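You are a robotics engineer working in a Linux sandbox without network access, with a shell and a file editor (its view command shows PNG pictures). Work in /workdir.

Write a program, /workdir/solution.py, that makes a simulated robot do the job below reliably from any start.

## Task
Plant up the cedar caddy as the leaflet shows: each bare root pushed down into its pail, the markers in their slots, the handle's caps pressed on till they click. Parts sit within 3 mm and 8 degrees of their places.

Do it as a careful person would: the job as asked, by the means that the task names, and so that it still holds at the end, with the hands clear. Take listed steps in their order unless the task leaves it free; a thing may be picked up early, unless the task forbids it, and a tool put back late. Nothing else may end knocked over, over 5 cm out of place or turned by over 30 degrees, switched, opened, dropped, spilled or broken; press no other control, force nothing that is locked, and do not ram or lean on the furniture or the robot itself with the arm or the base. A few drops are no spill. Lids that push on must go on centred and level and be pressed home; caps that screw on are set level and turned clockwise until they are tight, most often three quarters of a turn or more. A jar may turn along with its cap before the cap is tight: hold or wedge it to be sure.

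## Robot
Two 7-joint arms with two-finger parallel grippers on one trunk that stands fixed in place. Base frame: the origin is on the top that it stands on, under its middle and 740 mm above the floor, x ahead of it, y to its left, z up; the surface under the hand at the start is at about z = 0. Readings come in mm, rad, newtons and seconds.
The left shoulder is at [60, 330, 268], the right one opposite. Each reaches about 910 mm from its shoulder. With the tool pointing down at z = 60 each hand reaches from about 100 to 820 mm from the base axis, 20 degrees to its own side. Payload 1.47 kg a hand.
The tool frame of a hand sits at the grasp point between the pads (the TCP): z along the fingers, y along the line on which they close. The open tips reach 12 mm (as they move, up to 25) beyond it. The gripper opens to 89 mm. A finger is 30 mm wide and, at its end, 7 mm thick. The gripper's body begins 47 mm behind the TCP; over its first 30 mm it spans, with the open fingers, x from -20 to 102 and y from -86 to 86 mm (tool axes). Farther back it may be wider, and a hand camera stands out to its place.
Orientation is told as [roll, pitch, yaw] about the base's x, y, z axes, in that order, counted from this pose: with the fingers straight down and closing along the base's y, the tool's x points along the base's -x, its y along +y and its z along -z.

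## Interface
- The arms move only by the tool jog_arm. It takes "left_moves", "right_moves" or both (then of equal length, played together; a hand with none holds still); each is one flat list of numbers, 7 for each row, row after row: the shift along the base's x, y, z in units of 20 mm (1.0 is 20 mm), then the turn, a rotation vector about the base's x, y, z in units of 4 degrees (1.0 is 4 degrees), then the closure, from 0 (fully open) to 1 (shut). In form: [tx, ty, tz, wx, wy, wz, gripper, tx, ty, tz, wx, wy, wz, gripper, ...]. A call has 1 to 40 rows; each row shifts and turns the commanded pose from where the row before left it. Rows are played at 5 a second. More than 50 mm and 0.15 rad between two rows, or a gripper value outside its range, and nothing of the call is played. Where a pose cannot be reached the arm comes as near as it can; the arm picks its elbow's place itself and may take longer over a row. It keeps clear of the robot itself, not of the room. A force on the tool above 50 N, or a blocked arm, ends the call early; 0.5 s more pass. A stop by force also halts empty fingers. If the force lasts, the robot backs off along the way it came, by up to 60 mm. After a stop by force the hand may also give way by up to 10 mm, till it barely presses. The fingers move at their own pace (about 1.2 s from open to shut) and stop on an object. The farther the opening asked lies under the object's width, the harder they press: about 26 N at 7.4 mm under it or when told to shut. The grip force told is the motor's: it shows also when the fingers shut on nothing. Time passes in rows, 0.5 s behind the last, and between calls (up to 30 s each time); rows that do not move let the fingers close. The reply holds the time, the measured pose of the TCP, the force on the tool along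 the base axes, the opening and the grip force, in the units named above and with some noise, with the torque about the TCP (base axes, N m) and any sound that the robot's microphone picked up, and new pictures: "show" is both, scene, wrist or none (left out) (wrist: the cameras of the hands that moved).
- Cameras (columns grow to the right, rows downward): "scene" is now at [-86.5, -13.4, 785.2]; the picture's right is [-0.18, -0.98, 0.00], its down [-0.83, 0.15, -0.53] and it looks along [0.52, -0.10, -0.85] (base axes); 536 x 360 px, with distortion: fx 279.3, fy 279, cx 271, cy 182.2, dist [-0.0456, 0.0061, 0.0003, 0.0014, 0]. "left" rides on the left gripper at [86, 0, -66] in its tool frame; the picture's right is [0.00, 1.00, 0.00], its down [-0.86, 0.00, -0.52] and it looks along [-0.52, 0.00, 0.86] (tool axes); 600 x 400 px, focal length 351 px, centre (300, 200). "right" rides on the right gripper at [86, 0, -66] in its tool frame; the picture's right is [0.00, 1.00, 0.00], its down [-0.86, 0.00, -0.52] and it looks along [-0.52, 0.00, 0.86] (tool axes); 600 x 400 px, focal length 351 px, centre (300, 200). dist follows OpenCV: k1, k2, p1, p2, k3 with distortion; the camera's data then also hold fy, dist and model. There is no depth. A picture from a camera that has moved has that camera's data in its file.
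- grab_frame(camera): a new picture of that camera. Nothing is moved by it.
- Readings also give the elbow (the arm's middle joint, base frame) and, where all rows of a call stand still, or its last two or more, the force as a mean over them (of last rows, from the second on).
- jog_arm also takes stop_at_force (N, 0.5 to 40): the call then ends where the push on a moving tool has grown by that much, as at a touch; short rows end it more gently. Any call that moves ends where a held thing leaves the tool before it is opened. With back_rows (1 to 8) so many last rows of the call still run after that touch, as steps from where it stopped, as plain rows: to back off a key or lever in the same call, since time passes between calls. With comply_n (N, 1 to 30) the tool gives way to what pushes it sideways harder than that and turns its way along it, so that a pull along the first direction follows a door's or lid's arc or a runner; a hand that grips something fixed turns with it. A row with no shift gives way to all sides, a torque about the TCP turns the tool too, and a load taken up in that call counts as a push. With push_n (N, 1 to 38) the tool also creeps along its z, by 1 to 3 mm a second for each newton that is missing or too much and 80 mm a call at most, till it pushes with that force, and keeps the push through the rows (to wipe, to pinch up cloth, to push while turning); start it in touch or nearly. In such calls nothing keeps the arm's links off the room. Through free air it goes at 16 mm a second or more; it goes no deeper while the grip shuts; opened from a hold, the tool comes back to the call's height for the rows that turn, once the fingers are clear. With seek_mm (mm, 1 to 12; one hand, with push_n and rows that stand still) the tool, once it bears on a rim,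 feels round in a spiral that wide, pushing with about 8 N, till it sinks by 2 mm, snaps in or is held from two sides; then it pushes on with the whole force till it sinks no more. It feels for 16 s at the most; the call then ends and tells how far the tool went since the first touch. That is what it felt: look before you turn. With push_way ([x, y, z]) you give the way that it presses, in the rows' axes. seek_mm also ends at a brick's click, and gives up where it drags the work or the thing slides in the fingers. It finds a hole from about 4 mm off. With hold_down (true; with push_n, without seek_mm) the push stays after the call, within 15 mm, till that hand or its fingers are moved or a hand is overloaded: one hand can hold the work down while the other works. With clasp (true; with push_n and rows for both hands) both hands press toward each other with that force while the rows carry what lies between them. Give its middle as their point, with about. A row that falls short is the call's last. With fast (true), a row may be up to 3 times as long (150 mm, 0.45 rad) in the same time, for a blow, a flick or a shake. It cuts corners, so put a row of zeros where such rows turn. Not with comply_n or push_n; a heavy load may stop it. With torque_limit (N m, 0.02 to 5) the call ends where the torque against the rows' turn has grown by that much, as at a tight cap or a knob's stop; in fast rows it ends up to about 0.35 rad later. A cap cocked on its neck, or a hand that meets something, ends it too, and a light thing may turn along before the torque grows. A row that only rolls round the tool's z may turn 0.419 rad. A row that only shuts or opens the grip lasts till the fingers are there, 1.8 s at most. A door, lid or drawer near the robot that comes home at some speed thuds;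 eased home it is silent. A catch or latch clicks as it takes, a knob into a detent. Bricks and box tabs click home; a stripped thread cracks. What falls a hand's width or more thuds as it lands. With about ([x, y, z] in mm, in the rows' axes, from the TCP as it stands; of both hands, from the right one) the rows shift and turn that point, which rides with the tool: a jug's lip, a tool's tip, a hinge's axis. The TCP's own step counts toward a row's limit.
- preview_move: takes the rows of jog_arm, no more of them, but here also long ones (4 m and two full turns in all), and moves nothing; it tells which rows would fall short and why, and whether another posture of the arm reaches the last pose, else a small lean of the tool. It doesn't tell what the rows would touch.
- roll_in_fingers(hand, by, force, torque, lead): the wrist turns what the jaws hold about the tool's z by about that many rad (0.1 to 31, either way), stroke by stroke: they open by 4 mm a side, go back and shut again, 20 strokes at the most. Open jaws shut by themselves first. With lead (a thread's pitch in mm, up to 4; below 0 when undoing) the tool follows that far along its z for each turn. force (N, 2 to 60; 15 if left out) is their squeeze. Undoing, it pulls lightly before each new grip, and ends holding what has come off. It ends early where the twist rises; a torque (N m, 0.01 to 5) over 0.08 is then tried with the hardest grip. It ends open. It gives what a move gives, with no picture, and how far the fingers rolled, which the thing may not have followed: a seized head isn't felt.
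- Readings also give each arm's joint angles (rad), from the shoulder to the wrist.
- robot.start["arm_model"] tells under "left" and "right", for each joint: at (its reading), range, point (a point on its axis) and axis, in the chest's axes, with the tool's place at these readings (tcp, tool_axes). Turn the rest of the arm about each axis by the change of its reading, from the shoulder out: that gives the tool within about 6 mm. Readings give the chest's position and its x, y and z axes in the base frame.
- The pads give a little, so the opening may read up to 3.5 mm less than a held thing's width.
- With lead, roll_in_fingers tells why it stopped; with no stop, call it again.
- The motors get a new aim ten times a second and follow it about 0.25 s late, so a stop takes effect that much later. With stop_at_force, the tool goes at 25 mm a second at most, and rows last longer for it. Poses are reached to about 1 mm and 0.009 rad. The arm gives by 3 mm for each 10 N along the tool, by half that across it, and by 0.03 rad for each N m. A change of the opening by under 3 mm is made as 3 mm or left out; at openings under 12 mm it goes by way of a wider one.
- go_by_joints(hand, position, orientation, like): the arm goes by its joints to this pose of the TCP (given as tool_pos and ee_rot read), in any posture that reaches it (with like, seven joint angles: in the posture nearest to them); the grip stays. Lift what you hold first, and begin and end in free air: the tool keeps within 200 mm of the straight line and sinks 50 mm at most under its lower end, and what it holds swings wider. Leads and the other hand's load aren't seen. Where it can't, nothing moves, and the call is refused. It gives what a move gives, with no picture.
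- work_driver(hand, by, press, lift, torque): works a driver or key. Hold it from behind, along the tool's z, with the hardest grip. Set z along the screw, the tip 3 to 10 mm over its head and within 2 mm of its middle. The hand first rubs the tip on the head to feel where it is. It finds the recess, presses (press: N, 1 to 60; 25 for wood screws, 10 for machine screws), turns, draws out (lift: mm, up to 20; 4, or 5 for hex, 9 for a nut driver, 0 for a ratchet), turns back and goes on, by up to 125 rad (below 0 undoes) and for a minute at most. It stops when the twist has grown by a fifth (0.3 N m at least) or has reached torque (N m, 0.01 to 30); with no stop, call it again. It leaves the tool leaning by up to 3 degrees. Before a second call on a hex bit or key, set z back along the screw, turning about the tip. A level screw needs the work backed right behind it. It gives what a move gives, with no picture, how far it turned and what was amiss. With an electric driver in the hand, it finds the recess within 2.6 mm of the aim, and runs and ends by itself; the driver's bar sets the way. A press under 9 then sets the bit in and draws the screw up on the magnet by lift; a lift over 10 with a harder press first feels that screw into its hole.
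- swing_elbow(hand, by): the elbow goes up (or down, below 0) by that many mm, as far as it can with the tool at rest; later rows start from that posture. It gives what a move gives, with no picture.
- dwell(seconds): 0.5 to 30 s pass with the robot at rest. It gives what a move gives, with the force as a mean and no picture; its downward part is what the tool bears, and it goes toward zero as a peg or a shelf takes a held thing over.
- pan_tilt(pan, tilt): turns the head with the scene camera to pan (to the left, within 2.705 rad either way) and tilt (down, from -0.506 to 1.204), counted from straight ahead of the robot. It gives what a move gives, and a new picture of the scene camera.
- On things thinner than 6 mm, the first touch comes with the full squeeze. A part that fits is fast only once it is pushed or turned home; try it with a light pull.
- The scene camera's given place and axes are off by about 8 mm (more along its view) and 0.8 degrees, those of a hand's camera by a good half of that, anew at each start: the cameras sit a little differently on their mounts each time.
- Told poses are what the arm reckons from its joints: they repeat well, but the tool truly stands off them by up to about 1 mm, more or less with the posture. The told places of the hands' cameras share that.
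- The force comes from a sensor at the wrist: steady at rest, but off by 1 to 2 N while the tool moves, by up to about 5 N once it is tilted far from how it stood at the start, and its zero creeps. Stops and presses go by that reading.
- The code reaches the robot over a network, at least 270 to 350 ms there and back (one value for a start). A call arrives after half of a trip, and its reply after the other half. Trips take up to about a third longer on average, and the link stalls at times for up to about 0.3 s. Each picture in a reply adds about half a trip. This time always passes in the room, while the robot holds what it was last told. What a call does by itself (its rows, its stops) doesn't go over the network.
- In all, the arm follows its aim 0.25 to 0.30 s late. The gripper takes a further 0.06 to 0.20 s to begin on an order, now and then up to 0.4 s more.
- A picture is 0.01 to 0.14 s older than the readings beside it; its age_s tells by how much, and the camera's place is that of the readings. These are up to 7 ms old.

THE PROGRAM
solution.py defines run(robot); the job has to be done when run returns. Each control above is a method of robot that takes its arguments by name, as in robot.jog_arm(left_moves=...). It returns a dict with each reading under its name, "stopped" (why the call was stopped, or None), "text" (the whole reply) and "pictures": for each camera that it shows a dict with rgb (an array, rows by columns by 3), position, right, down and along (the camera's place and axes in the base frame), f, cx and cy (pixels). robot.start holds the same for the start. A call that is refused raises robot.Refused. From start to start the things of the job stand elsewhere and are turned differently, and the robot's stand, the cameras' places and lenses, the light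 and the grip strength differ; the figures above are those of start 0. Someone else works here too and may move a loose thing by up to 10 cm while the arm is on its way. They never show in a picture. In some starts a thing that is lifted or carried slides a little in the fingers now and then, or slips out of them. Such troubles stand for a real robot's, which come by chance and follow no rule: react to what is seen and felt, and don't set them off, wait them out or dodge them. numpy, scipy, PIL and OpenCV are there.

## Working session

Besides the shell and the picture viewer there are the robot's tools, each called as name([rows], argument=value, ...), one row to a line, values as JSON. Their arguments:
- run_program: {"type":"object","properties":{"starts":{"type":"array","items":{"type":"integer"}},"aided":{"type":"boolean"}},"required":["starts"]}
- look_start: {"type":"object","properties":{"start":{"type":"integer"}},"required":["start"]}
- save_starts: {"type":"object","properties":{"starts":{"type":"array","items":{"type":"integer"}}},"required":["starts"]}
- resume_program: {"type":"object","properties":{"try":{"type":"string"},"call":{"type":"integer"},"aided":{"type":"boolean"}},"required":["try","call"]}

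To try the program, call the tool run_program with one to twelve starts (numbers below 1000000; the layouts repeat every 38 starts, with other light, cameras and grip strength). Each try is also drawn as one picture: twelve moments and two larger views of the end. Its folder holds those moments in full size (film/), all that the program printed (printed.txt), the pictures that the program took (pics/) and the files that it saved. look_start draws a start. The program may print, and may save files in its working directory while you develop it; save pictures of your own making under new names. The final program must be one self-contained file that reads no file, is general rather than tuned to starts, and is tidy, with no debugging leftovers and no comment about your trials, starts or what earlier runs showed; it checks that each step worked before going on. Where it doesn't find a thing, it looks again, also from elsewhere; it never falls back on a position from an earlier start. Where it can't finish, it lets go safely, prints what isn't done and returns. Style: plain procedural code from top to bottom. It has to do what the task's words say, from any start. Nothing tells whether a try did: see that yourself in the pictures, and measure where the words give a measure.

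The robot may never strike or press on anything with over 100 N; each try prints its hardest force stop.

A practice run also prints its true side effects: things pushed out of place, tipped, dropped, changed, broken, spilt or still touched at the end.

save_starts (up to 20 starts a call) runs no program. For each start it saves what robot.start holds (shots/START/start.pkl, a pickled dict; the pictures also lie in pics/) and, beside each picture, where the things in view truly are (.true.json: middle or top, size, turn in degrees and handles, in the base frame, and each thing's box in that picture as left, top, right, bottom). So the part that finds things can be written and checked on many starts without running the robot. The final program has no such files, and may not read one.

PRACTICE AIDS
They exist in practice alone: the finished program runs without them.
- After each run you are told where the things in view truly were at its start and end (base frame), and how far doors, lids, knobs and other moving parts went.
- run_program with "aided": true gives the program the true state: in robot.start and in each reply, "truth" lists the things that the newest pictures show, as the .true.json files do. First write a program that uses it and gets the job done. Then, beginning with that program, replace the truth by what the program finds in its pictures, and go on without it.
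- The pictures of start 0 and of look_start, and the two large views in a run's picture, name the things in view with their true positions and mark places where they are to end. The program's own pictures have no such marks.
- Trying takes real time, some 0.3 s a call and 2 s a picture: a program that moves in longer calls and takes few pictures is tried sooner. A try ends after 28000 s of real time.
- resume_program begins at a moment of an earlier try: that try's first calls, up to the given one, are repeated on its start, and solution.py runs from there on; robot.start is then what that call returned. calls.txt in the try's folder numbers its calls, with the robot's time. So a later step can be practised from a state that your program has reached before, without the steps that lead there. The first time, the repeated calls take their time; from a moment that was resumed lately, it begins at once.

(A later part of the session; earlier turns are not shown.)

```bash
cd /workdir && cat src/h_pails.py src/i_rosettes.py src/j_markers.py
```

```text
# ---------------------------------------------------------------- step 1: the pails

def pail_place(colour):
    return on_caddy((PAIL_X, PLACES_Y[PAILS.index(colour)], SOIL_Z))


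def plan_pail(hand, pail):
    """A grip by the rim that leaves the hand room both where the pail stands and at its hole; a lying one is taken aslant."""
    seat, columns, options = pail_place(pail["colour"]), obstacles(pail["at"], pail), []
    if pail["axis"][2] < 0.7:
        for lean in (44, -44, 34, -34, 50, -50, 70, -70, 84, -84):
            grip = leaning_grip(lean, 10, 54, 66, beyond=7.5, cost=30 * (abs(lean) > 56))
            options += tool_poses(hand, grip, pail["at"], pail["axis"], columns, (0, 10, -10, 20, -20))
        return first_reachable(hand, options, 20)
    for lean in (0, 12, -12, 22, -22):
        grip = leaning_grip(lean, 18 - 0.27 * abs(lean), 54, 68, beyond=7.5, cost=abs(lean) / 10)
        options += paired(tool_poses(hand, grip, pail["at"], pail["axis"], columns),
                          tool_poses(hand, grip, seat, UP, obstacles(seat, pail), way=UP))
    return first_reachable(hand, options)


def lower_pail(hand, grip, colour):
    """Lets the held pail down into its hole; False if it would not go in."""
    seat = pail_place(colour)
    place = first_reachable(hand, tool_poses(hand, grip, seat, UP, obstacles(seat), way=UP))
    if not place or not travel(hand, place["p"] + 60 * UP, place["R"]) or not holding(hand, 40):
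        return False
    p, R = place["p"], place["R"]
    error = settle(hand, p + 38 * UP, R, grip["point"], 0.7)
    lower(hand, state["aim"][hand][0] + error - 37 * UP, R, 4)
    DEBUG(hand, "pail down", pose(hand)[0] - p, place["room"], grip["point"], grip["axis"])
    if pose(hand)[0][2] - p[2] < 9:
        let_go(hand, 68)
        return True
    play(hand, [(p + 60 * UP, R)])
    return False


def is_seated(hand, colour):
    """Only an upright pail sinks deep enough for the hole in its soil to be at its place."""
    pics = [view_from(hand, pail_place(colour) + (30, aside, 240), 180, 20) for aside in (-70, 70)]
    follow_caddy(pics)
    hole = find_mark(pics, pail_place(colour), (4.5,), 9)
    DEBUG(hand, "seated", hole is not None and hole - pail_place(colour))
    return hole is not None and np.linalg.norm(hole[:2] - pail_place(colour)[:2]) < 3 and hole[2] < SOIL_Z + 4


def seat_pails():
    for _ in range(16):
        if not still_wanted("pail", PAILS):
            return
        pail = next_thing("pail")
        hand, pick = choose_grip(pail, plan_pail)
        if not pick or not reach_for(hand, pick, pail):
            continue
        set_gap(hand, 48)
        shift(hand, 70 * UP, step=20)
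        grip, colour, lowered = pick["grip"], pail["colour"], False
        for attempt in range(3):
            if attempt or pail["axis"][2] < 0.7:
                grip = measure_held(hand, grip, PAIL) or grip
            if not holding(hand, 40) or angle(grip["axis"], -UP) > 30:
                break
            lowered = lower_pail(hand, grip, colour)
            if lowered:
                break
        if lowered and is_seated(hand, colour):
            forget(pail)
            state["placed"].append(dict(pail, at=pail_place(colour), axis=UP))
        elif not lowered and holding(hand, 40):
            set_aside(hand, grip, pail, *((42.5, 0) if angle(grip["axis"], -UP) < 62 else (27, 84)))
    raise GiveUp("the pails could not all be seated")


# ---------------------------------------------------------------- step 2: the rosettes

PLANTED_Z = 76.7


def soil_hole(colour):
    return pail_place(PAILS[ROSETTES.index(colour)])


def crown_span(rosette, closing):
    """The crown's width along a line of closing, and the middle of that width."""
    along = (rosette["leaves"] - rosette["at"]) @ closing
    low, high = min(along.min(), -14.5), max(along.max(), 14.5)
    return high - low + 1.5, rosette["at"] + closing * (low + high) / 2


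def planting_poses(hand, grip, colour, without=None):
    """Poses with the root ten millimetres deep in its pail."""
    hole = soil_hole(colour)
    return tool_poses(hand, grip, hole + (CROWN - 10) * UP, UP, obstacles(hole, without), way=UP)


def plan_rosette(hand, rosette):
    """A standing crown is taken where it is narrow; a lying one aslant, so that the hand can set it upright, or else from above."""
    axis, columns, options = rosette["axis"], obstacles(rosette["at"], rosette), []
    if axis[2] > 0.9:
        lines = [direction(azimuth, 90) for azimuth in range(0, 180, 10)]
        widths = np.array([crown_span(rosette, line)[0] for line in lines])
        costs = 0.4 * (widths - widths.min()) + 1.5 * (widths - np.minimum(np.roll(widths, 1), np.roll(widths, -1))).clip(0)
        holds = [(0, 9, 0, 0), (15, 8, 0, 1), (-15, 8, 0, 1), (30, 7, 0, 3)]
    else:
        lines = [rotation(np.radians(roll) * axis) @ unit(np.cross(UP, axis)) for roll in (0, 10, -10, 20, -20)]
        costs = [0, 1, 1, 3, 3]
        holds = [(side * lean, depth, side * across, cost + 4 * (side < 0)) for side in (1, -1) for lean, depth, across, cost in
                 ((44, 7, 0, 3), (44, 5.5, 0, 4.5), (35, 6, -3, 0), (52, 7, 2, 12), (26, 5, -5, 0),
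                  (69, 7, 0, 40), (69, 7, 8, 42), (69, 7, -8, 42), (58, 7, 8, 42), (85, 7, -6, 43), (85, 7, 6, 43))]
    for lean, depth, across, cost in holds:
        places = planting_poses(hand, leaning_grip(lean, depth, 35, 46, across=across), rosette["colour"], rosette)
        for line, more in zip(lines, costs):
            width, middle = crown_span(rosette, line)
            for spare in (14, 7):
                grip = leaning_grip(lean, depth, width - 2, width + spare, across=across, cost=cost + more + 3 * (spare < 10))
                picks = tool_poses(hand, grip, middle, axis, columns, (0, 180), closing=line)
                options += picks if abs(lean) > 56 else paired(picks, places)
    return first_reachable(hand, options)


def grip_gently(hand, gap):
    """Tries ever narrower openings, and lets the leaves spring back between them, till they press back a little."""
    while gap > 24:
        set_gap(hand, gap + 4.5)
        set_gap(hand, gap)
        pressure = squeeze(hand)
        DEBUG(hand, "  squeeze", gap, pressure)
        if pressure > 1.1:
            return True
        gap -= np.clip((1.6 - pressure) / 0.8, 0.6, 1.6)
    return False


def lift_rosette(hand, rosette):
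    """Straight up, unless the root lies under the edge of the stand."""
    x, y = caddy_local(rosette["at"] - CROWN * rosette["axis"])[:2] - STAND[:2]
    under = np.array(STAND[2:4]) + 6 - np.abs([x, y])
    if rosette["axis"][2] < 0.9 and under.min() > 0:
        side = under.argmin()
        shift(hand, 3 * UP + caddy_axes()[:, side] * np.sign((x, y)[side]) * (under[side] + 3), step=4)
    shift(hand, 70 * UP, step=10)


def insert_root(hand, grip, colour, place):
    """Feeds the root into the hole in the soil and lets go; False if it missed or has moved in the fingers."""
    before = take_picture(hand)
    p, R, hole = place["p"], place["R"], soil_hole(colour)
    found = find_mark(side_views(hand, p + 10 * UP, R, grip, hole, CROWN), hole, (4.5,), 7)
    DEBUG(hand, "hole", found is not None and found - hole, "room", place["room"], "yaw", np.degrees(reading(hand, "ee_rot")))
    if found is None or not holding(hand, 20):
        return False
    p, points, columns = p + found - hole, grip_points(grip) @ R.T, obstacles(hole)
    deepest = max(down for down in range(10) if down == 0 or clearance(place["p"] - down * UP + points, columns) > 1.5)
    for across, aside in ((0, 0), (1.6, 0), (-1.6, 0), (0, 1.6), (0, -1.6)):
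        if slid(hand, before, grip) > 3.5:
            DEBUG(hand, " slid")
            break
        top = p + 14 * UP + across * unit(R[:, 0] * (1, 1, 0)) + aside * unit(R[:, 1] * (1, 1, 0))
        error = settle(hand, top, R, grip["point"] - CROWN * grip["axis"])
        load = push_down(hand, p[2] + 3, 0.8, 1.5)
        DEBUG(hand, " poke", error, pose(hand)[0] - p, load, slid(hand, before, grip))
        if not holding(hand, 20) or (pose(hand)[0][2] < p[2] + 5 and (reading(hand, "finger_force") > 4 or slid(hand, before, grip) < 12)):
            if holding(hand, 20):
                load = push_down(hand, p[2] - deepest, 2.0, 1.5)
            DEBUG(hand, " in", deepest, pose(hand)[0] - p, load, state["heard"][-20:])
            let_go(hand, grip["open"])
            return True
        play(hand, [(top + 6 * UP, R)], step=5)
    shift(hand, 40 * UP, step=10)
    return False


def stands_in_pail(hand, colour):
    place = soil_hole(colour) * (1, 1, 0) + PLANTED_Z * UP
    pics = [view_from(hand, place + (30, aside, 230), 180, 20) for aside in (-80, 80)]
    follow_caddy(pics)
    middle = nearest_blobs(pics, colour, place + 5 * UP, 200)[1]
    DEBUG(hand, "in pail", middle is not None and middle - place, tell(colour + " rosette"))
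    return middle is not None and np.linalg.norm(middle[:2] - place[:2]) < 9 and -6 < middle[2] - place[2] < 26


def press_root_home(hand, colour, heard):
    """Presses on the crown till the root is heard to take, or the crown is down; False if it does not stand in its pail."""
    top = soil_hole(colour) * (1, 1, 0) + 85.5 * UP
    for _ in range(3):
        if not stands_in_pail(hand, colour):
            return False
        if "snap" in state["heard"][heard:] or press_on(hand, top, None, 14, 8, 1.0) < top[2] + 1.5 or "snap" in state["heard"][heard:]:
            return True
    raise GiveUp(f"the {colour} rosette does not go down into its pail")


def plant_rosettes():
    for _ in range(20):
        wanted = still_wanted("rosette", ROSETTES)
        if not wanted:
            return
        rosette = min((next_thing("rosette", colour) for colour in wanted), key=lambda thing: (thing.get("hemmed in", 0), thing["axis"][2] < 0.9))
        colour, stood = rosette["colour"], rosette["axis"][2] > 0.9
        hand, pick = choose_grip(rosette, plan_rosette)
        if not pick or (stood and rosette["axis"][2] < 0.9 and len(wanted) > 1) or not reach_for(hand, pick, rosette, 4):
            continue
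        if not grip_gently(hand, pick["grip"]["shut"] + 4.5):
            DEBUG(hand, "no grip")
            let_go(hand, pick["grip"]["open"], pick["back"])
            continue
        lift_rosette(hand, rosette)
        gap, heard, inserted = reading(hand, "finger_gap"), len(state["heard"]), False
        grip = dict(pick["grip"], shut=gap, open=gap + 9)
        for _ in range(3):
            if inserted or not holding(hand, 20) or angle(grip["axis"], -UP) > 56:
                break
            measured = measure_held(hand, grip, ROOT, CROWN)
            if measured:
                grip, place = measured, first_reachable(hand, planting_poses(hand, measured, colour))
                if not place:
                    break
                inserted = insert_root(hand, grip, colour, place)
        if inserted and press_root_home(hand, colour, heard):
            forget(rosette)
            state["placed"].append(dict(rosette, at=soil_hole(colour) * (1, 1, 0) + PLANTED_Z * UP, axis=UP))
        elif not inserted and holding(hand, 20):
            set_aside(hand, grip, rosette, 17, min(69, 54 + angle(grip["axis"], -UP)))
    raise GiveUp("the rosettes could not all be planted")


# ---------------------------------------------------------------- step 3: the markers

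def slot_place(colour):
    return on_caddy((SLOT_X, PLACES_Y[MARKERS.index(colour)], DECK_Z))


def plan_marker(hand, marker):
    """A grip from above on the two faces of the head."""
    grip, options = leaning_grip(0, 5, 3, 20), []
    for side in (1, -1):
        held = dict(grip, side=side * np.sign(marker["axes"][:, 1] @ caddy_axes()[:, 0]))
        options += paired(tool_poses(hand, held, marker["at"], marker["axis"], obstacles(marker["at"], marker), (0,), UP, side * marker["axes"][:, 1]),
                          slot_poses(hand, held, marker["colour"], marker))
    return first_reachable(hand, options)


def slot_poses(hand, grip, colour, without=None):
    slot = slot_place(colour)
    return tool_poses(hand, grip, slot + 25 * UP, UP, obstacles(slot, without), (0,), UP, grip["side"] * caddy_axes()[:, 0])


def insert_marker(hand, grip, colour):
    """Feeds the stem into its slot; False if it missed."""
    place = first_reachable(hand, slot_poses(hand, grip, colour))
    if not place:
        return False
    slot, R = slot_place(colour), place["R"]
    found = find_mark(side_views(hand, place["p"] + 20 * UP, R, grip, slot, 50), slot, (2.0, 6.0), 7, caddy_axes())
    DEBUG(hand, "slot", found is not None and found - slot, place["room"])
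    if not holding(hand, 1):
        return False
    p = place["p"] + (0 if found is None else (found - slot) * (1, 1, 0))
    settle(hand, p + 36 * UP, R, grip["point"] - 50 * grip["axis"], 0.5)
    short = seek(hand, p[2], 20, 12)
    DEBUG(hand, "marker in", short, pose(hand)[0] - p)
    if short < 4:
        let_go(hand, 14)
        return True
    play(hand, [(pose(hand)[0] + 45 * UP, R)], step=10)
    return False


def is_slotted(hand, colour):
    place = slot_place(colour) + 25 * UP
    pics = [view_from(hand, place + (140, aside, 220), 180, 0) for aside in (-70, 70)]
    at, axes, clear = fit_pose(pics, MARKER, place, upright_axes(UP, caddy_axes()[:, 0]), 1.5, 1.5)
    DEBUG(hand, "slotted", at - place, axes[:, 2], clear, tell(colour + " marker"))
    return clear > 0.4 and np.linalg.norm(at - place) < 5


def set_markers():
    for _ in range(14):
        if not still_wanted("marker", MARKERS):
            return
        marker = next_thing("marker")
        hand, pick = choose_grip(marker, plan_marker)
        if not pick or not reach_for(hand, pick, marker, 4):
            continue
        set_gap(hand, 0, still=5)
        play(hand, [(pose(hand)[0] + up * UP, pick["R"]) for up in (8, 20, 70)], step=12)
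        grip, colour, inserted = pick["grip"], marker["colour"], False
        for attempt in range(3):
            if attempt or DEV_MEASURE:
                grip = measure_held(hand, grip, MARKER) or grip
            inserted = holding(hand, 1) and insert_marker(hand, grip, colour)
            if inserted or not holding(hand, 1):
                break
        if inserted and is_slotted(hand, colour):
            forget(marker)
            state["placed"].append(dict(marker, at=slot_place(colour) + 25 * UP, axis=UP))
        elif not inserted and holding(hand, 1):
            raise GiveUp(f"the {colour} marker does not go into its slot")
    raise GiveUp("the markers could not all be set")
```

```bash
cd /workdir && cat src/k_bar.py src/l_caps.py src/m_run.py src/x_dev.py build.py ed.py log.sh dev.py
```

```text
# ---------------------------------------------------------------- step 4: the handle bar

BAR_Z = 140.0


def bar_axes(outward, up):
    return upright_axes(up, np.cross(up, outward))


def measure_bar(hand, bar):
    """Finds both holes closely and then how the bar is rolled; follows it if it has been moved. False if it is not there."""
    for _ in range(3):
        pics = [close_view(hand, end, further, aside) for end in bar["ends"] for further, aside in ((0, 0.3), (70, -0.3))]
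        ends = [find_mark(pics, end, (4.5,), 18) for end in bar["ends"]]
        if all(end is not None for end in ends) and abs(np.linalg.norm(ends[0] - ends[1]) - 300) < 5:
            outward = unit(ends[0] - ends[1])
            level = unit(np.cross(np.cross(outward, UP), outward))
            ups = [rotation(np.radians(roll) * outward) @ level for roll in (0, 16, -16, 32, -32)]
            _, axes, clear = max((fit_pose(pics, BAR, ends[0] - 7 * up, bar_axes(outward, up), 0.5, np.array([6, 0.15, 0.15]), 8, 80) for up in ups),
                                 key=lambda fit: fit[2])
            bar.update(ends=np.array(ends), at=np.mean(ends, 0), axis=axes[:, 2], clear=clear)
            add_neighbours(pics, bar, 200)
            return True
        seen = sight_bar(pics)
        if not seen:
            break
        bar.update(seen)
    return False


def peg_places(side):
    """The tops of both pegs, first the one at that side."""
    return on_caddy(PEG_TOPS[::side])


def plan_bar(hand, bar):
    """A grip near one end, with the hand's camera over the hole there."""
    options = []
    for end, far in (bar["ends"], bar["ends"][::-1]):
        axes = bar_axes(unit(end - far), bar["axis"])
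        side = 1 if axes[:, 0] @ caddy_axes()[:, 1] > 0 else -1
        pegs = peg_places(side)
        for along, depth, wide in [(along, depth, wide) for along in (60, 75, 100, 130) for depth in (3.5, 1) for wide in (40, 32)]:
            grip = dict(leaning_grip(0, depth, 22, wide, across=along, cost=(along - 60) / 8 + (3.5 - depth) + (40 - wide) / 4),
                        side=side, rest={"kind": "bar", "at": end - 7 * axes[:, 2], "axes": axes})
            options += paired(tool_poses(hand, grip, grip["rest"]["at"], bar["axis"], obstacles(end - along * axes[:, 0], bar), (0,), None, -axes[:, 1]),
                              tool_poses(hand, grip, pegs[0] - 19 * UP, UP, obstacles(pegs[0], bar), (0,), UP, np.cross(pegs[0] - pegs[1], UP)))
    return first_reachable(hand, options, alike=25)


def bar_in_hand(hand, at, axes):
    """The nearer hole's middle and the bar's axes, in the tool's axes."""
    play(hand, [], still=2)
    pics = [in_tool(take_picture(hand), hand)]
    fits = [fit_pose(pics, BAR, at, tilted(axes, (0, pitch, 0)), np.array([2.5 * (at[0] < 80), 0.4, 1.5]), np.array([0, 2, 0.3])) for pitch in (0, 6, -6)]
    fit = max(fits, key=lambda fit: fit[2])
    DEBUG(hand, "bar in hand", fit[0], np.degrees(rotvec(axes.T @ fit[1])), [fit[2] for fit in fits])
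    return fit[:2] if fit[2] > 0.4 else (at, axes)


def bar_pose(held, ends):
    """The tool's pose that has the middles of both holes at these places."""
    outward = unit(ends[0] - ends[1])
    R = bar_axes(outward, unit(np.cross(np.cross(outward, UP), outward))) @ held[1].T
    return ends[0] - R @ held[0], R


def sink_bar(hand, held, ends, lowest, most):
    """Lowers the ends step by step to these heights while each gives way to its peg; False if one stays blocked."""
    def loads():
        p, R = pose(hand)
        return force(hand), reading(hand, "ft_torque") - np.cross(R @ held[0] / 1000, force(hand))

    play(hand, [bar_pose(held, ends)], step=8, still=3)
    zero, waited = loads(), 0
    while waited < 5 and holding(hand, 15):
        total, moment = np.subtract(loads(), zero)
        far = np.cross(unit(ends[0] - ends[1]), moment) / 0.3
        load = np.array([total - far, far])
        high, free = ends[:, 2] > lowest, load[:, 2] < most
        if not high.any() and free.all():
            return True
        ends[:, :2] += np.clip(load[:, :2] * [[0.3], [1.0]], -0.6, 0.6)
        ends[:, 2] -= high * free * (1.0 if free.all() or lowest[0] > BAR_Z + 10 else 0.0)
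        waited = 0 if (high & free).any() and (free.all() or lowest[0] > BAR_Z + 10) else waited + 1
        play(hand, [bar_pose(held, ends)], still=3)
    DEBUG(hand, " blocked", ends[:, 2], load)
    return False


def thread_bar(hand, grip, held):
    """Puts the nearer hole on its peg, then the farther one, and lets the bar down; False if it would not go."""
    pegs = peg_places(grip["side"])
    p, R = bar_pose(held, pegs + 7 * UP)
    pics = side_views(hand, p + (held[0][0] - 45) * R[:, 0], R, grip, pegs[0], 7)
    top, _, clear = fit_shape(pics[:2], PEG, pegs[0], UP, 2, 0.01)
    DEBUG(hand, "peg", top - pegs[0], clear)
    above = pegs + (top - pegs[0]) * (clear > 0.4) * (1, 1, 0) + [[0, 0, 11], [0, 0, 20]]
    along, across = unit(pegs[0] - pegs[1]), caddy_axes()[:, 0]
    for x, y in ((0, 0), (2.3, 0), (-2.3, 0), (0, 2.3), (0, -2.3), (2.3, 2.3), (-2.3, -2.3), (2.3, -2.3), (-2.3, 2.3)):
        ends = above + x * across + y * along
        settle(hand, *bar_pose(held, ends), held[0], 0.5)
        ends += state["aim"][hand][0] - bar_pose(held, ends)[0]
        if sink_bar(hand, held, ends, pegs[:, 2] + (1, 12), (2.5, 0.6)):
            break
        shift(hand, 8 * UP, step=4)
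    else:
        return False
    DEBUG(hand, "near end in", x, y, ends - pegs)
    start = ends.copy()
    for x in (0, 2.5, -2.5, 5, -5, 7.5, -7.5):
        ends = start + np.outer((0, x), across)
        if sink_bar(hand, held, ends, pegs[:, 2] + (1, -1), (2.5, 0.6)):
            break
        play(hand, [bar_pose(held, np.c_[ends[:, :2], start[:, 2]])], still=1)
    else:
        return False
    DEBUG(hand, "far end in", x, ends - pegs)
    sink_bar(hand, held, ends, np.full(2, BAR_Z - 3), (5.0, 0.9))
    DEBUG(hand, "bar down", ends - pegs, pose(hand)[0] + pose(hand)[1] @ held[0] - pegs[0])
    return (pose(hand)[0] + pose(hand)[1] @ held[0])[2] < BAR_Z + 6


def bar_heights(hand):
    """How far each end of the bar lies above its seat; None where it is not on its peg."""
    heights = []
    for side in (1, -1):
        peg, far = peg_places(side)
        pics = [view_from(hand, peg + (further, aside - 20 * side, 170), 180, 22) for further, aside in ((-30, 50), (70, -50))]
        fits = [fit_pose(pics, BAR_ON_PEG, peg * (1, 1, 0) + z * UP, bar_axes(unit(peg - far), UP), 1.5, 0.5) for z in (BAR_Z, BAR_Z + 5)]
        at, _, clear = max(fits, key=lambda fit: fit[2])
        DEBUG(hand, "bar end", at - peg, clear, tell("handle bar"))
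        heights.append(at[2] - BAR_Z if clear > 0.45 and np.linalg.norm(at[:2] - peg[:2]) < 6 else None)
    return heights


def fit_handle():
    for _ in range(6):
        bar = next_thing("bar")
        hand, pick = choose_grip(bar, plan_bar)
        if not pick or not reach_for(hand, pick, pick["grip"]["rest"], 4):
            continue
        set_gap(hand, 0, still=6)
        play(hand, [(pose(hand)[0] + up * UP, pick["R"]) for up in (5, 20, 80)], step=12)
        grip, down = pick["grip"], False
        held = grip["point"], np.diag([1.0, -1.0, -1.0])
        for _ in range(3):
            if down or not travel(hand, *bar_pose(held, peg_places(grip["side"]) + 60 * UP)) or not holding(hand, 15):
                break
            held = bar_in_hand(hand, *held)
            down = thread_bar(hand, grip, held) and angle(bar_in_hand(hand, *held)[1][:, 0], held[1][:, 0]) < 2.5
            if not down:
                state["aim"][hand] = pose(hand)
                shift(hand, 45 * UP, step=5)
        if down:
            let_go(hand, 40)
            if all(height is not None and height < 6 for height in bar_heights(hand)):
                forget(bar)
                state["placed"].append(dict(bar, at=on_caddy((PAIL_X, 0, BAR_Z)), ends=peg_places(1) - 12 * UP, axis=UP))
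                return
        elif holding(hand, 15):
            break
    raise GiveUp("the handle bar does not go on its pegs")


# ---------------------------------------------------------------- step 5: the caps

def plan_cap(hand, cap):
    """A standing cap is taken from above where the arm can; else, and where it lies, with the corner of the pads."""
    tilt, columns, options = angle(cap["axis"], UP), obstacles(cap["at"], cap), []
    turns = range(0, 360, 15) if abs(cap["axis"][2]) > 0.8 else (0, 10, -10, 20, -20)
    if tilt < 40:
        for lean in (0, 12, -12):
            for wide in (40, 31):
                grip = leaning_grip(lean, 7.5 - 0.25 * abs(lean), 22, wide, cost=abs(lean) / 6 + (40 - wide) / 4)
                options += tool_poses(hand, grip, cap["at"], cap["axis"], columns, turns)
    for lean in (25, 38, 50) if tilt < 40 else (tilt - 45, tilt - 35, tilt - 53):
        for side, depth, across, wide in [(side, *hold, wide) for side in (1, -1) for hold in ((6.4, 9.6), (5, 6)) for wide in (38, 30)]:
            toward = side if tilt < 40 else -side
            grip = leaning_grip(side * lean, depth, 22, wide, 2, toward * across, 12 * (tilt < 40) + (38 - wide) / 4)
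            options += tool_poses(hand, grip, cap["at"], cap["axis"], columns, turns)
    return first_reachable(hand, options, 20)


def set_cap(hand, grip, side):
    """Feeds the held cap onto a peg till it holds there; False if it missed."""
    peg, far = peg_places(side)
    place = first_reachable(hand, tool_poses(hand, grip, peg + 2 * UP, UP, obstacles(peg), way=UP))
    if not place:
        return False
    p, R = place["p"] - 2 * UP, place["R"]
    pics = side_views(hand, p + 10 * UP, R, grip, peg, 11)
    at, _, clear = fit_pose(pics, BAR_ON_PEG, peg - 19 * UP, bar_axes(unit(peg - far), UP), 2, 0.3)
    DEBUG(hand, "peg", at + 19 * UP - peg, clear, place["room"])
    if not holding(hand, 15):
        return False
    state["pegs"][side] = peg = peg + (at - peg) * (1, 1, 0) * (clear > 0.4)
    p = peg - R @ grip["point"]
    settle(hand, p + 16 * UP, R, grip["point"] - 11 * grip["axis"], 0.5)
    short = seek(hand, p[2], 7, 8)
    DEBUG(hand, "cap on", short, pose(hand)[0] - p, state["heard"][-20:])
    if short < 7:
        let_go(hand, 36)
        return True
    play(hand, [(pose(hand)[0] + 40 * UP, R)], step=10)
    return False


def cap_height(hand, side):
    """How far the cap stands above its seat on a peg; None if there is none."""
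    peg = state["pegs"][side]
    pics = [view_from(hand, peg + (further, aside, 170), 180, 22) for further, aside in ((-20, 70), (70, -70))]
    at, _, clear = fit_shape(pics, CAP, peg + 2 * UP, UP, 2.5, 0.01)
    DEBUG(hand, "cap height", at - peg, clear, tell("wooden cap"))
    return at[2] - peg[2] if clear > 0.5 and np.linalg.norm(at[:2] - peg[:2]) < 6 else None


def press_caps():
    state["pegs"], bare = {}, [1, -1]
    for _ in range(12):
        if not bare:
            return
        cap = next_thing("cap")
        hand, pick = choose_grip(cap, plan_cap)
        if not pick or not reach_for(hand, pick, cap, 4):
            continue
        set_gap(hand, 0, still=6)
        play(hand, [(pose(hand)[0] + far * pick["back"], pick["R"]) for far in (5, 20, 70)], step=15)
        grip, heard, on = pick["grip"], len(state["heard"]), False
        side = max(bare) if hand == "left" else min(bare)
        for attempt in range(3):
            if attempt:
                grip = measure_held(hand, grip, CAP) or grip
            if on or not holding(hand, 15) or angle(grip["axis"], -UP) > 20:
                break
            on = set_cap(hand, grip, side)
            if on:
                break
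        if on:
            for _ in range(3):
                if "snap" not in state["heard"][heard:]:
                    press_on(hand, state["pegs"][side] + 11 * UP, None, 9, 42, 1.0)
            height = cap_height(hand, side)
            if height is not None and height > 3 and "snap" not in state["heard"][heard:]:
                raise GiveUp("a cap does not click home")
            if height is not None:
                forget(cap)
                bare.remove(side)
                state["placed"].append(dict(cap, at=state["pegs"][side], axis=UP))
        elif holding(hand, 15):
            left = max(angle(grip["axis"], -UP) - 50, 0)
            tilt = left if left < 26 else 90
            set_aside(hand, grip, cap, 11 * (np.cos(np.radians(tilt)) + np.sin(np.radians(tilt))), tilt)
    raise GiveUp("the caps could not both be pressed on")


# ---------------------------------------------------------------- the whole job

def put_back(hand):
    """Lets go of a held part where it was taken."""
    pick = state["picks"].get(hand)
    if pick and holding(hand, 1):
        state["aim"][hand] = pose(hand)
        shift(hand, 50 * UP, step=10)
        travel(hand, pick["p"] + 70 * UP, pick["R"])
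        lower(hand, pick["p"], pick["R"], 3)
        let_go(hand, pick["grip"]["open"], pick["back"])

import pickle,time as _time,base64,zlib
np.set_printoptions(precision=1,suppress=True,linewidth=190)
VERBOSE=open('debug.txt','w')
def V(*a): return np.array(a,float)
def fmt(a):
    if isinstance(a,(float,np.floating)): return f'{a:.2f}'
    if isinstance(a,np.ndarray): return np.array2string(a,precision=2 if np.abs(a).max()<=1.001 else 1).replace('  ',' ')
    if isinstance(a,(tuple,list)): return '('+' '.join(map(fmt,a))+')'
    return str(a)
def DEBUG(h,*a):
    r=state['reply']
    print(f"#{CALLS[0]} t{r['time']:.0f}",h[0],*map(fmt,a),'| F',fmt(force(h)),'gap',r[h+'_finger_gap'],r[h+'_finger_force'],r.get('heard',''),(r['stopped'] or '')[:50],file=VERBOSE,flush=True)
DEV_MEASURE=False
CALLS=[0]; PICS=[]
class Counted:
    def __init__(s,r): s.r=r; s.start=r.start; s.Refused=r.Refused
    def __getattr__(s,n):
        def f(**k):
            CALLS[0]+=1; r=getattr(s.r,n)(**k)
            if n=='jog_arm' and r['stopped'] and 'stop_at_force' not in k and 'push_n' not in k: print(f'#{CALLS[0]} STOP',r['stopped'][:90],file=VERBOSE,flush=True)
            if 'thud' in str(r.get('heard','')): print(f'#{CALLS[0]} THUD',file=VERBOSE,flush=True)
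            if n=='grab_frame' and 'truth' in r: state['truth']=r['truth']
            return r
        return f
_take=take_picture
def take_picture(hand):
    pic=_take(hand); PICS.append(dict(pic,rgb=pic['rgb'].astype('u1'),call=CALLS[0],poses={h:pose(h) for h in HANDS},truth=state.get('truth'))); return pic
def tell(name):
    T=state.get('truth') or []; T=T['things'] if isinstance(T,dict) else T
    return [(t['name'],t['centre'],t['tilt']) for t in T if name in t['name']]
def strip(t): return {k:v for k,v in t.items() if k not in('pic','pics')}
def checkpoint(name):
    s={k:state[k] for k in('caddy','fix','grey','not_there','failed')}; s.update({k:[strip(t) for t in state[k]] for k in('things','placed')})
    pickle.dump(s,open(f'cp_{name}.pkl','wb')); print(f'#{CALLS[0]} checkpoint',name,file=VERBOSE,flush=True)
def dev_run(robot,stages,restore=None,first=0):
    t0=_time.time(); begin(Counted(robot)); CALLS[0]=first; done=[]
    if restore: state.update(pickle.loads(zlib.decompress(base64.b64decode(restore))),views=[])
    try:
        for st in stages:
            st(); checkpoint(st.__name__); done.append(st.__name__)
    except Exception as e:
        if not isinstance(e,GiveUp):
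            import traceback; traceback.print_exc(); traceback.print_exc(file=VERBOSE)
        print('GIVEUP',e); print('GIVEUP',e,file=VERBOSE)
    except GiveUp as e: print('GIVEUP',e); print('GIVEUP',e,file=VERBOSE)
    finally:
        VERBOSE.flush()
        for p in PICS: p['rgb']=cv2.imencode('.png',p['rgb'])[1]; p['free']=cv2.imencode('.png',p['free'])[1]
        pickle.dump(dict(pics=PICS,fix=state['fix'],grey=state['grey'],caddy=state.get('caddy')),open('pics.pkl','wb'))
    print('done',done[-1:],CALLS[0],'calls',len(PICS),'pics',round(_time.time()-t0),'s')
"""build.py stage[,stage...] [run checkpoint]  -> dev solution.py"""
import glob,sys,base64,zlib,re
src=''.join(open(f).read() for f in sorted(glob.glob('/workdir/src/[a-v]_*.py')))+open('/workdir/src/x_dev.py').read()
if len(sys.argv)>4: src+=open(sys.argv[4]).read()
restore=None; first=0
if len(sys.argv)>2 and sys.argv[2]!='-':
    restore=base64.b64encode(zlib.compress(open(f'/workdir/runs/{sys.argv[2]}/cp_{sys.argv[3]}.pkl','rb').read())).decode()
    first=int(re.search(r'#(\d+) checkpoint '+sys.argv[3],open(f'/workdir/runs/{sys.argv[2]}/debug.txt').read())[1]); print('resume at call',first)
src+=f'\ndef run(robot):\n    dev_run(robot,[{sys.argv[1]}],{restore!r},{first})\n'
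compile(src,'solution','exec'); open('/workdir/solution.py','w').write(src)
import re
def sub(f,a,b,n=1):
    f='/workdir/src/'+f; s=open(f).read(); assert a in s,(f,a[:60]); open(f,'w').write(s.replace(a,b,n))
def put(f,name,new=''):
    f='/workdir/src/'+f; s=open(f).read(); m=re.search(r'^def '+name+r'\(.*?(?=^(?:def |[A-Z_]+ = |# ---)|\Z)',s,re.S|re.M); assert m,name
    tail=s[m.end():]; open(f,'w').write(s[:m.start()]+(new.strip('\n')+('\n\n\n' if tail else '\n') if new else '')+tail)
#!/bin/bash
# log.sh run [from-pattern]: compact debug log
grep -v "offset\|side views\| there 0\| there 1\|lying?\|marker fit" runs/$1/debug.txt | sed -n "/${2:-.}/,\$p" | sed 's/| F.*gap/| g/; s/ t[0-9]* / /; s/  */ /g; s/\(snap\)\+/snap/' | awk '/squeeze/{printf "%s/%s ",$4,$5; next} /STOP.*held thing/{printf "!%s ",$1;next} {print substr($0,1,'${W:-130}')}'
import glob,pickle,time,os,sys
from mont import mont
SRC=''.join(open(f).read() for f in sorted(glob.glob('/workdir/src/[a-w]_*.py')))
exec(compile(SRC,'lib','exec'))
np.set_printoptions(precision=2,suppress=True,linewidth=170)
def V(*a): return np.array(a,float)
RUNS=sorted(os.path.basename(os.path.dirname(f)) for f in glob.glob('/workdir/runs/01[89]_*/log.pkl'))
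def load(run,cal=True):
    L=pickle.load(open(f'/workdir/runs/{run}/log.pkl','rb')); P=[]
    for p in L['pics']:
        q=prepare(p['hand'],p,p['gap']); q['tag']=p['tag']; q['tool']=p['tool']; q['other']=V(230,600 if p['hand']=='right' else -600,390); P.append(q)
    state['fix']={h:np.zeros(7) for h in HANDS}; state['grey']={}; state['things']=[]
    if cal: state.update(pickle.load(open(f'/workdir/runs/{run}/cal.pkl','rb')))
    if cal:
        for h in HANDS: learn_grey(h,[p for p in P if p['hand']==h and p['tag']=='calib'])
    return P,L['things']
def u8(a): return np.clip(a,0,255).astype('u1')
def loadrun(run):
    L=pickle.load(open(f'/workdir/runs/{run}/pics.pkl','rb')); state.update(fix=L['fix'],grey=L['grey'],caddy=L['caddy'],things=[],placed=[],not_there=[],failed=[])
    for p in L['pics']: p['rgb']=cv2.imdecode(p['rgb'],1).astype('f4'); p['free']=cv2.imdecode(p['free'],0)
    return L['pics']
def at_call(P,n): return [p for p in P if p['call']<=n][-1]
def truths(p,name=''):
    T=p['truth'] or []; T=T['things'] if isinstance(T,dict) else T
    return [t for t in T if name in t['name']]
def sheet(ims,out='pics/a.png',cols=4):
    ims=[u8(i) for i in ims]; ims+=[np.zeros_like(ims[0])]*(-len(ims)%cols)
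    cv2.imwrite(out,np.vstack([np.hstack(ims[i:i+cols]) for i in range(0,len(ims),cols)])[...,::-1])
def crop(p,c,half=55,size=220):
    px=project(p,V(*c)); at,ax,f=camera(p); d=(V(*c)-at)@ax[:,2]; s=size/(2*half*f/d)
    M=np.array([[s,0,size/2-s*px[0]],[0,s,size/2-s*px[1]]]); return cv2.warpAffine(u8(p['rgb']),M,(size,size),flags=cv2.INTER_CUBIC),M
def draw(p,shape,at,axis,half,size=200,c=None):
    im,M=crop(p,at if c is None else c,half,size); A=swing(UP,axis); pts,_=outline(p,shape,at,A); px=project(p,at+pts@A.T)@M[:,:2].T+M[:,2]
    for x,y in px: cv2.circle(im,(int(round(x)),int(round(y))),0,(255,0,255),-1)
    return im
def tooled(p,h=None):
    q,R=p['poses'][h or p['hand']]; return dict(p,at=(p['at']-q)@R,axes=R.T@p['axes'])
def DEBUG(*a): pass
```

```bash
cd /workdir && sed -n 88,112p src/e_fit.py; ls runs | tail -20
```

```text
def fit_shape(pics, shape, at, axis, spread_mm, spread_deg, rounds=12, count=200):
    """The same for a turned shape, which has only one axis that matters."""
    at, axes, value = fit_pose(pics, shape, at, swing(UP, axis), spread_mm, np.array([spread_deg, spread_deg, 0]), rounds, count)
    return at, axes[:, 2], value


def direction(azimuth, tilt):
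    azimuth, tilt = np.radians([azimuth, tilt])
    return np.array([np.cos(azimuth) * np.sin(tilt), np.sin(azimuth) * np.sin(tilt), np.cos(tilt)])


def nearest_blobs(pics, colour, at, least):
    """In each picture the patch of this colour that lies nearest to a place, and the middle that they agree on."""
    seen = []
    for pic in pics:
        near = [blob for blob in blobs(pic, colour, at[2]) if blob["area"] > least and np.linalg.norm(blob["at"] - at) < 32]
        if near:
            seen.append((pic, max(near, key=lambda blob: blob["area"])))
    if len(seen) < 2:
        return seen, None
    middle, miss = triangulate([pic for pic, _ in seen], [blob["pixel"] for _, blob in seen])
    return seen, middle if miss < 7 else None

040_start8
041_start8
042_start0
042_start8
043_start24
043_start3
043_start35
043_start8
044_start1
044_start11
044_start12
044_start13
044_start14
044_start20
044_start29
044_start35
044_start4
044_start5
044_start6
044_start9
```

```bash
cd /workdir && for s in 5 29 11; do echo == $s; tail -n 14 runs/044_start$s/debug.txt | cut -c1-220; done; cat runs/044_start5/calls.txt | cut -c1-200 | head -30
```

```text
== 5
GIVEUP the caddy's holes and slots could not be measured
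== 29
#703 t1272 l  side views 45 -20 60 | F [-0.1 -0.6 -0.2] gap 2.9 21.3  
#703 t1272 l slot [-1.4 -3.2 0. ] 3.49 | F [-0.1 -0.6 -0.2] gap 2.9 21.3  
#705 t1276 l  touch 22.36 | F [-0.1 0. -0.2] gap 2.9 21.4  stopped in row 3 (left hand): the force on the too
#706 t1295 l  sought 1.16 | F [-4.6 6.  9.4] gap 3.3 21.3  
#706 t1295 l marker in 1.16 [ 0.8 -0.2 1.2] | F [-4.6 6.  9.4] gap 3.3 21.3  
#712 t1306 l slotted [-1.8 -3.4 0. ] [0.01 0.  1. ] 0.76 ((white marker (325.00 -124.00 48.00) 0)) | F [-0.3 -0.7 -0.5] gap 14.1 0.2  
#712 checkpoint set_markers
#737 t1355 r not there bar [ 147.9 -142.9  22. ] | F [ 0.1 -0.2 0. ] gap 0.0 18.8  
#779 t1442 r not there bar [ 147.7 -143.  22. ] | F [-0.2 0.2 0.3] gap 0.0 19.8  
#821 t1528 r not there bar [ 149.6 -143.6  22. ] | F [0.3 0.4 0.4] gap 0.0 19.8  
#863 t1613 r not there bar [ 147.1 -141.3  22. ] | F [-0.1 0.3 0.2] gap 0.0 19.8  
#905 t1699 r not there bar [ 147.7 -142.7  22. ] | F [0.3 0.2 0.4] gap 0.0 19.4  
#947 t1786 r not there bar [ 146.8 -143.  22. ] | F [-0.2 0.3 0.3] gap 0.0 19.5  
GIVEUP the handle bar does not go on its pegs
== 11
#925 t1647 r there 0.99 [ 0.3 -1.7 -1.9] | F [ 0. -0.5 0.4] gap 40.0 0.0  
#935 t1664 r cap cap [ 123.6 -154.1  12.7] [ 0. -0. 1.] 0.97 (9.18 7.89 0 22 40) | F [-0.4 -0.2 0. ] gap 0.0 22.6  
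#938 t1673 r there 0.98 [ 0.2 -1.3 -2. ] | F [-0.4 -0.2 0.2] gap 40.0 0.1  
#948 t1690 r cap cap [ 123.6 -154.  13.1] [ 0. -0. 1.] 0.97 (9.55 7.71 0 22 40) | F [-0.7 -0.6 0.2] gap 0.0 22.9  
#951 t1699 r there 1.00 [ 0.7 -2. -2.7] | F [-0.2 -0.1 0.1] gap 40.0 0.0  
#963 t1720 r  side views 45 -40 40 | F [-0.5 -0.1 0.1] gap 22.1 27.9  
#963 t1720 r peg [ 0.96 -0.79 0.61] 0.85 6.46 | F [-0.5 -0.1 0.1] gap 22.1 27.9  
#965 t1724 r  touch 2.78 | F [-0.6 -0.3 1. ] gap 22.1 28.0  stopped in row 4 (right hand): the force on the to
#970 t1732 r cap on 2.48 [0.2 0.9 2.5] snapsnapsnapsnap | F [-0.5 -0.1 8.5] gap 22.1 28.1  
#988 t1761 r pressed 0.09 8.90 11.00 snapsnapsnapsnapsnap | F [-1.1 -0.1 9. ] gap 0.0 21.6 snap 
#993 t1768 r cap height [-0.46 -0.25 -0.21] 0.93 ((wooden cap (375.00 -140.00 159.00) 0) (wooden cap (95.00 -12.00 11.00) 0)) | F [-0.2 0.2 0.4] gap 0.0 21.5  
#1000 t1779 r cap cap [ 96.4 -13.1 11.5] [ 0. -0. 1.] 0.92 (8.01 5.00 0 22 40) | F [-0.1 0.1 0.2] gap 0.0 22.0  
#1003 t1787 r there 1.00 [ 0.87 -0.57 -0.27] | F [-0.3 -0.2 0.1] gap 40.0 0.1  
GIVEUP the caps could not both be pressed on
1 7.6 s jog_arm
2 13.5 s jog_arm
3 13.9 s grab_frame
4 17.8 s jog_arm
5 18.1 s grab_frame
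6 22.6 s jog_arm
7 22.9 s grab_frame
8 26.3 s jog_arm
9 26.8 s grab_frame
10 34.7 s jog_arm
11 35.0 s grab_frame
12 38.2 s jog_arm
13 38.6 s grab_frame
14 43.3 s jog_arm
15 43.7 s grab_frame
16 46.8 s jog_arm
17 47.3 s grab_frame
```

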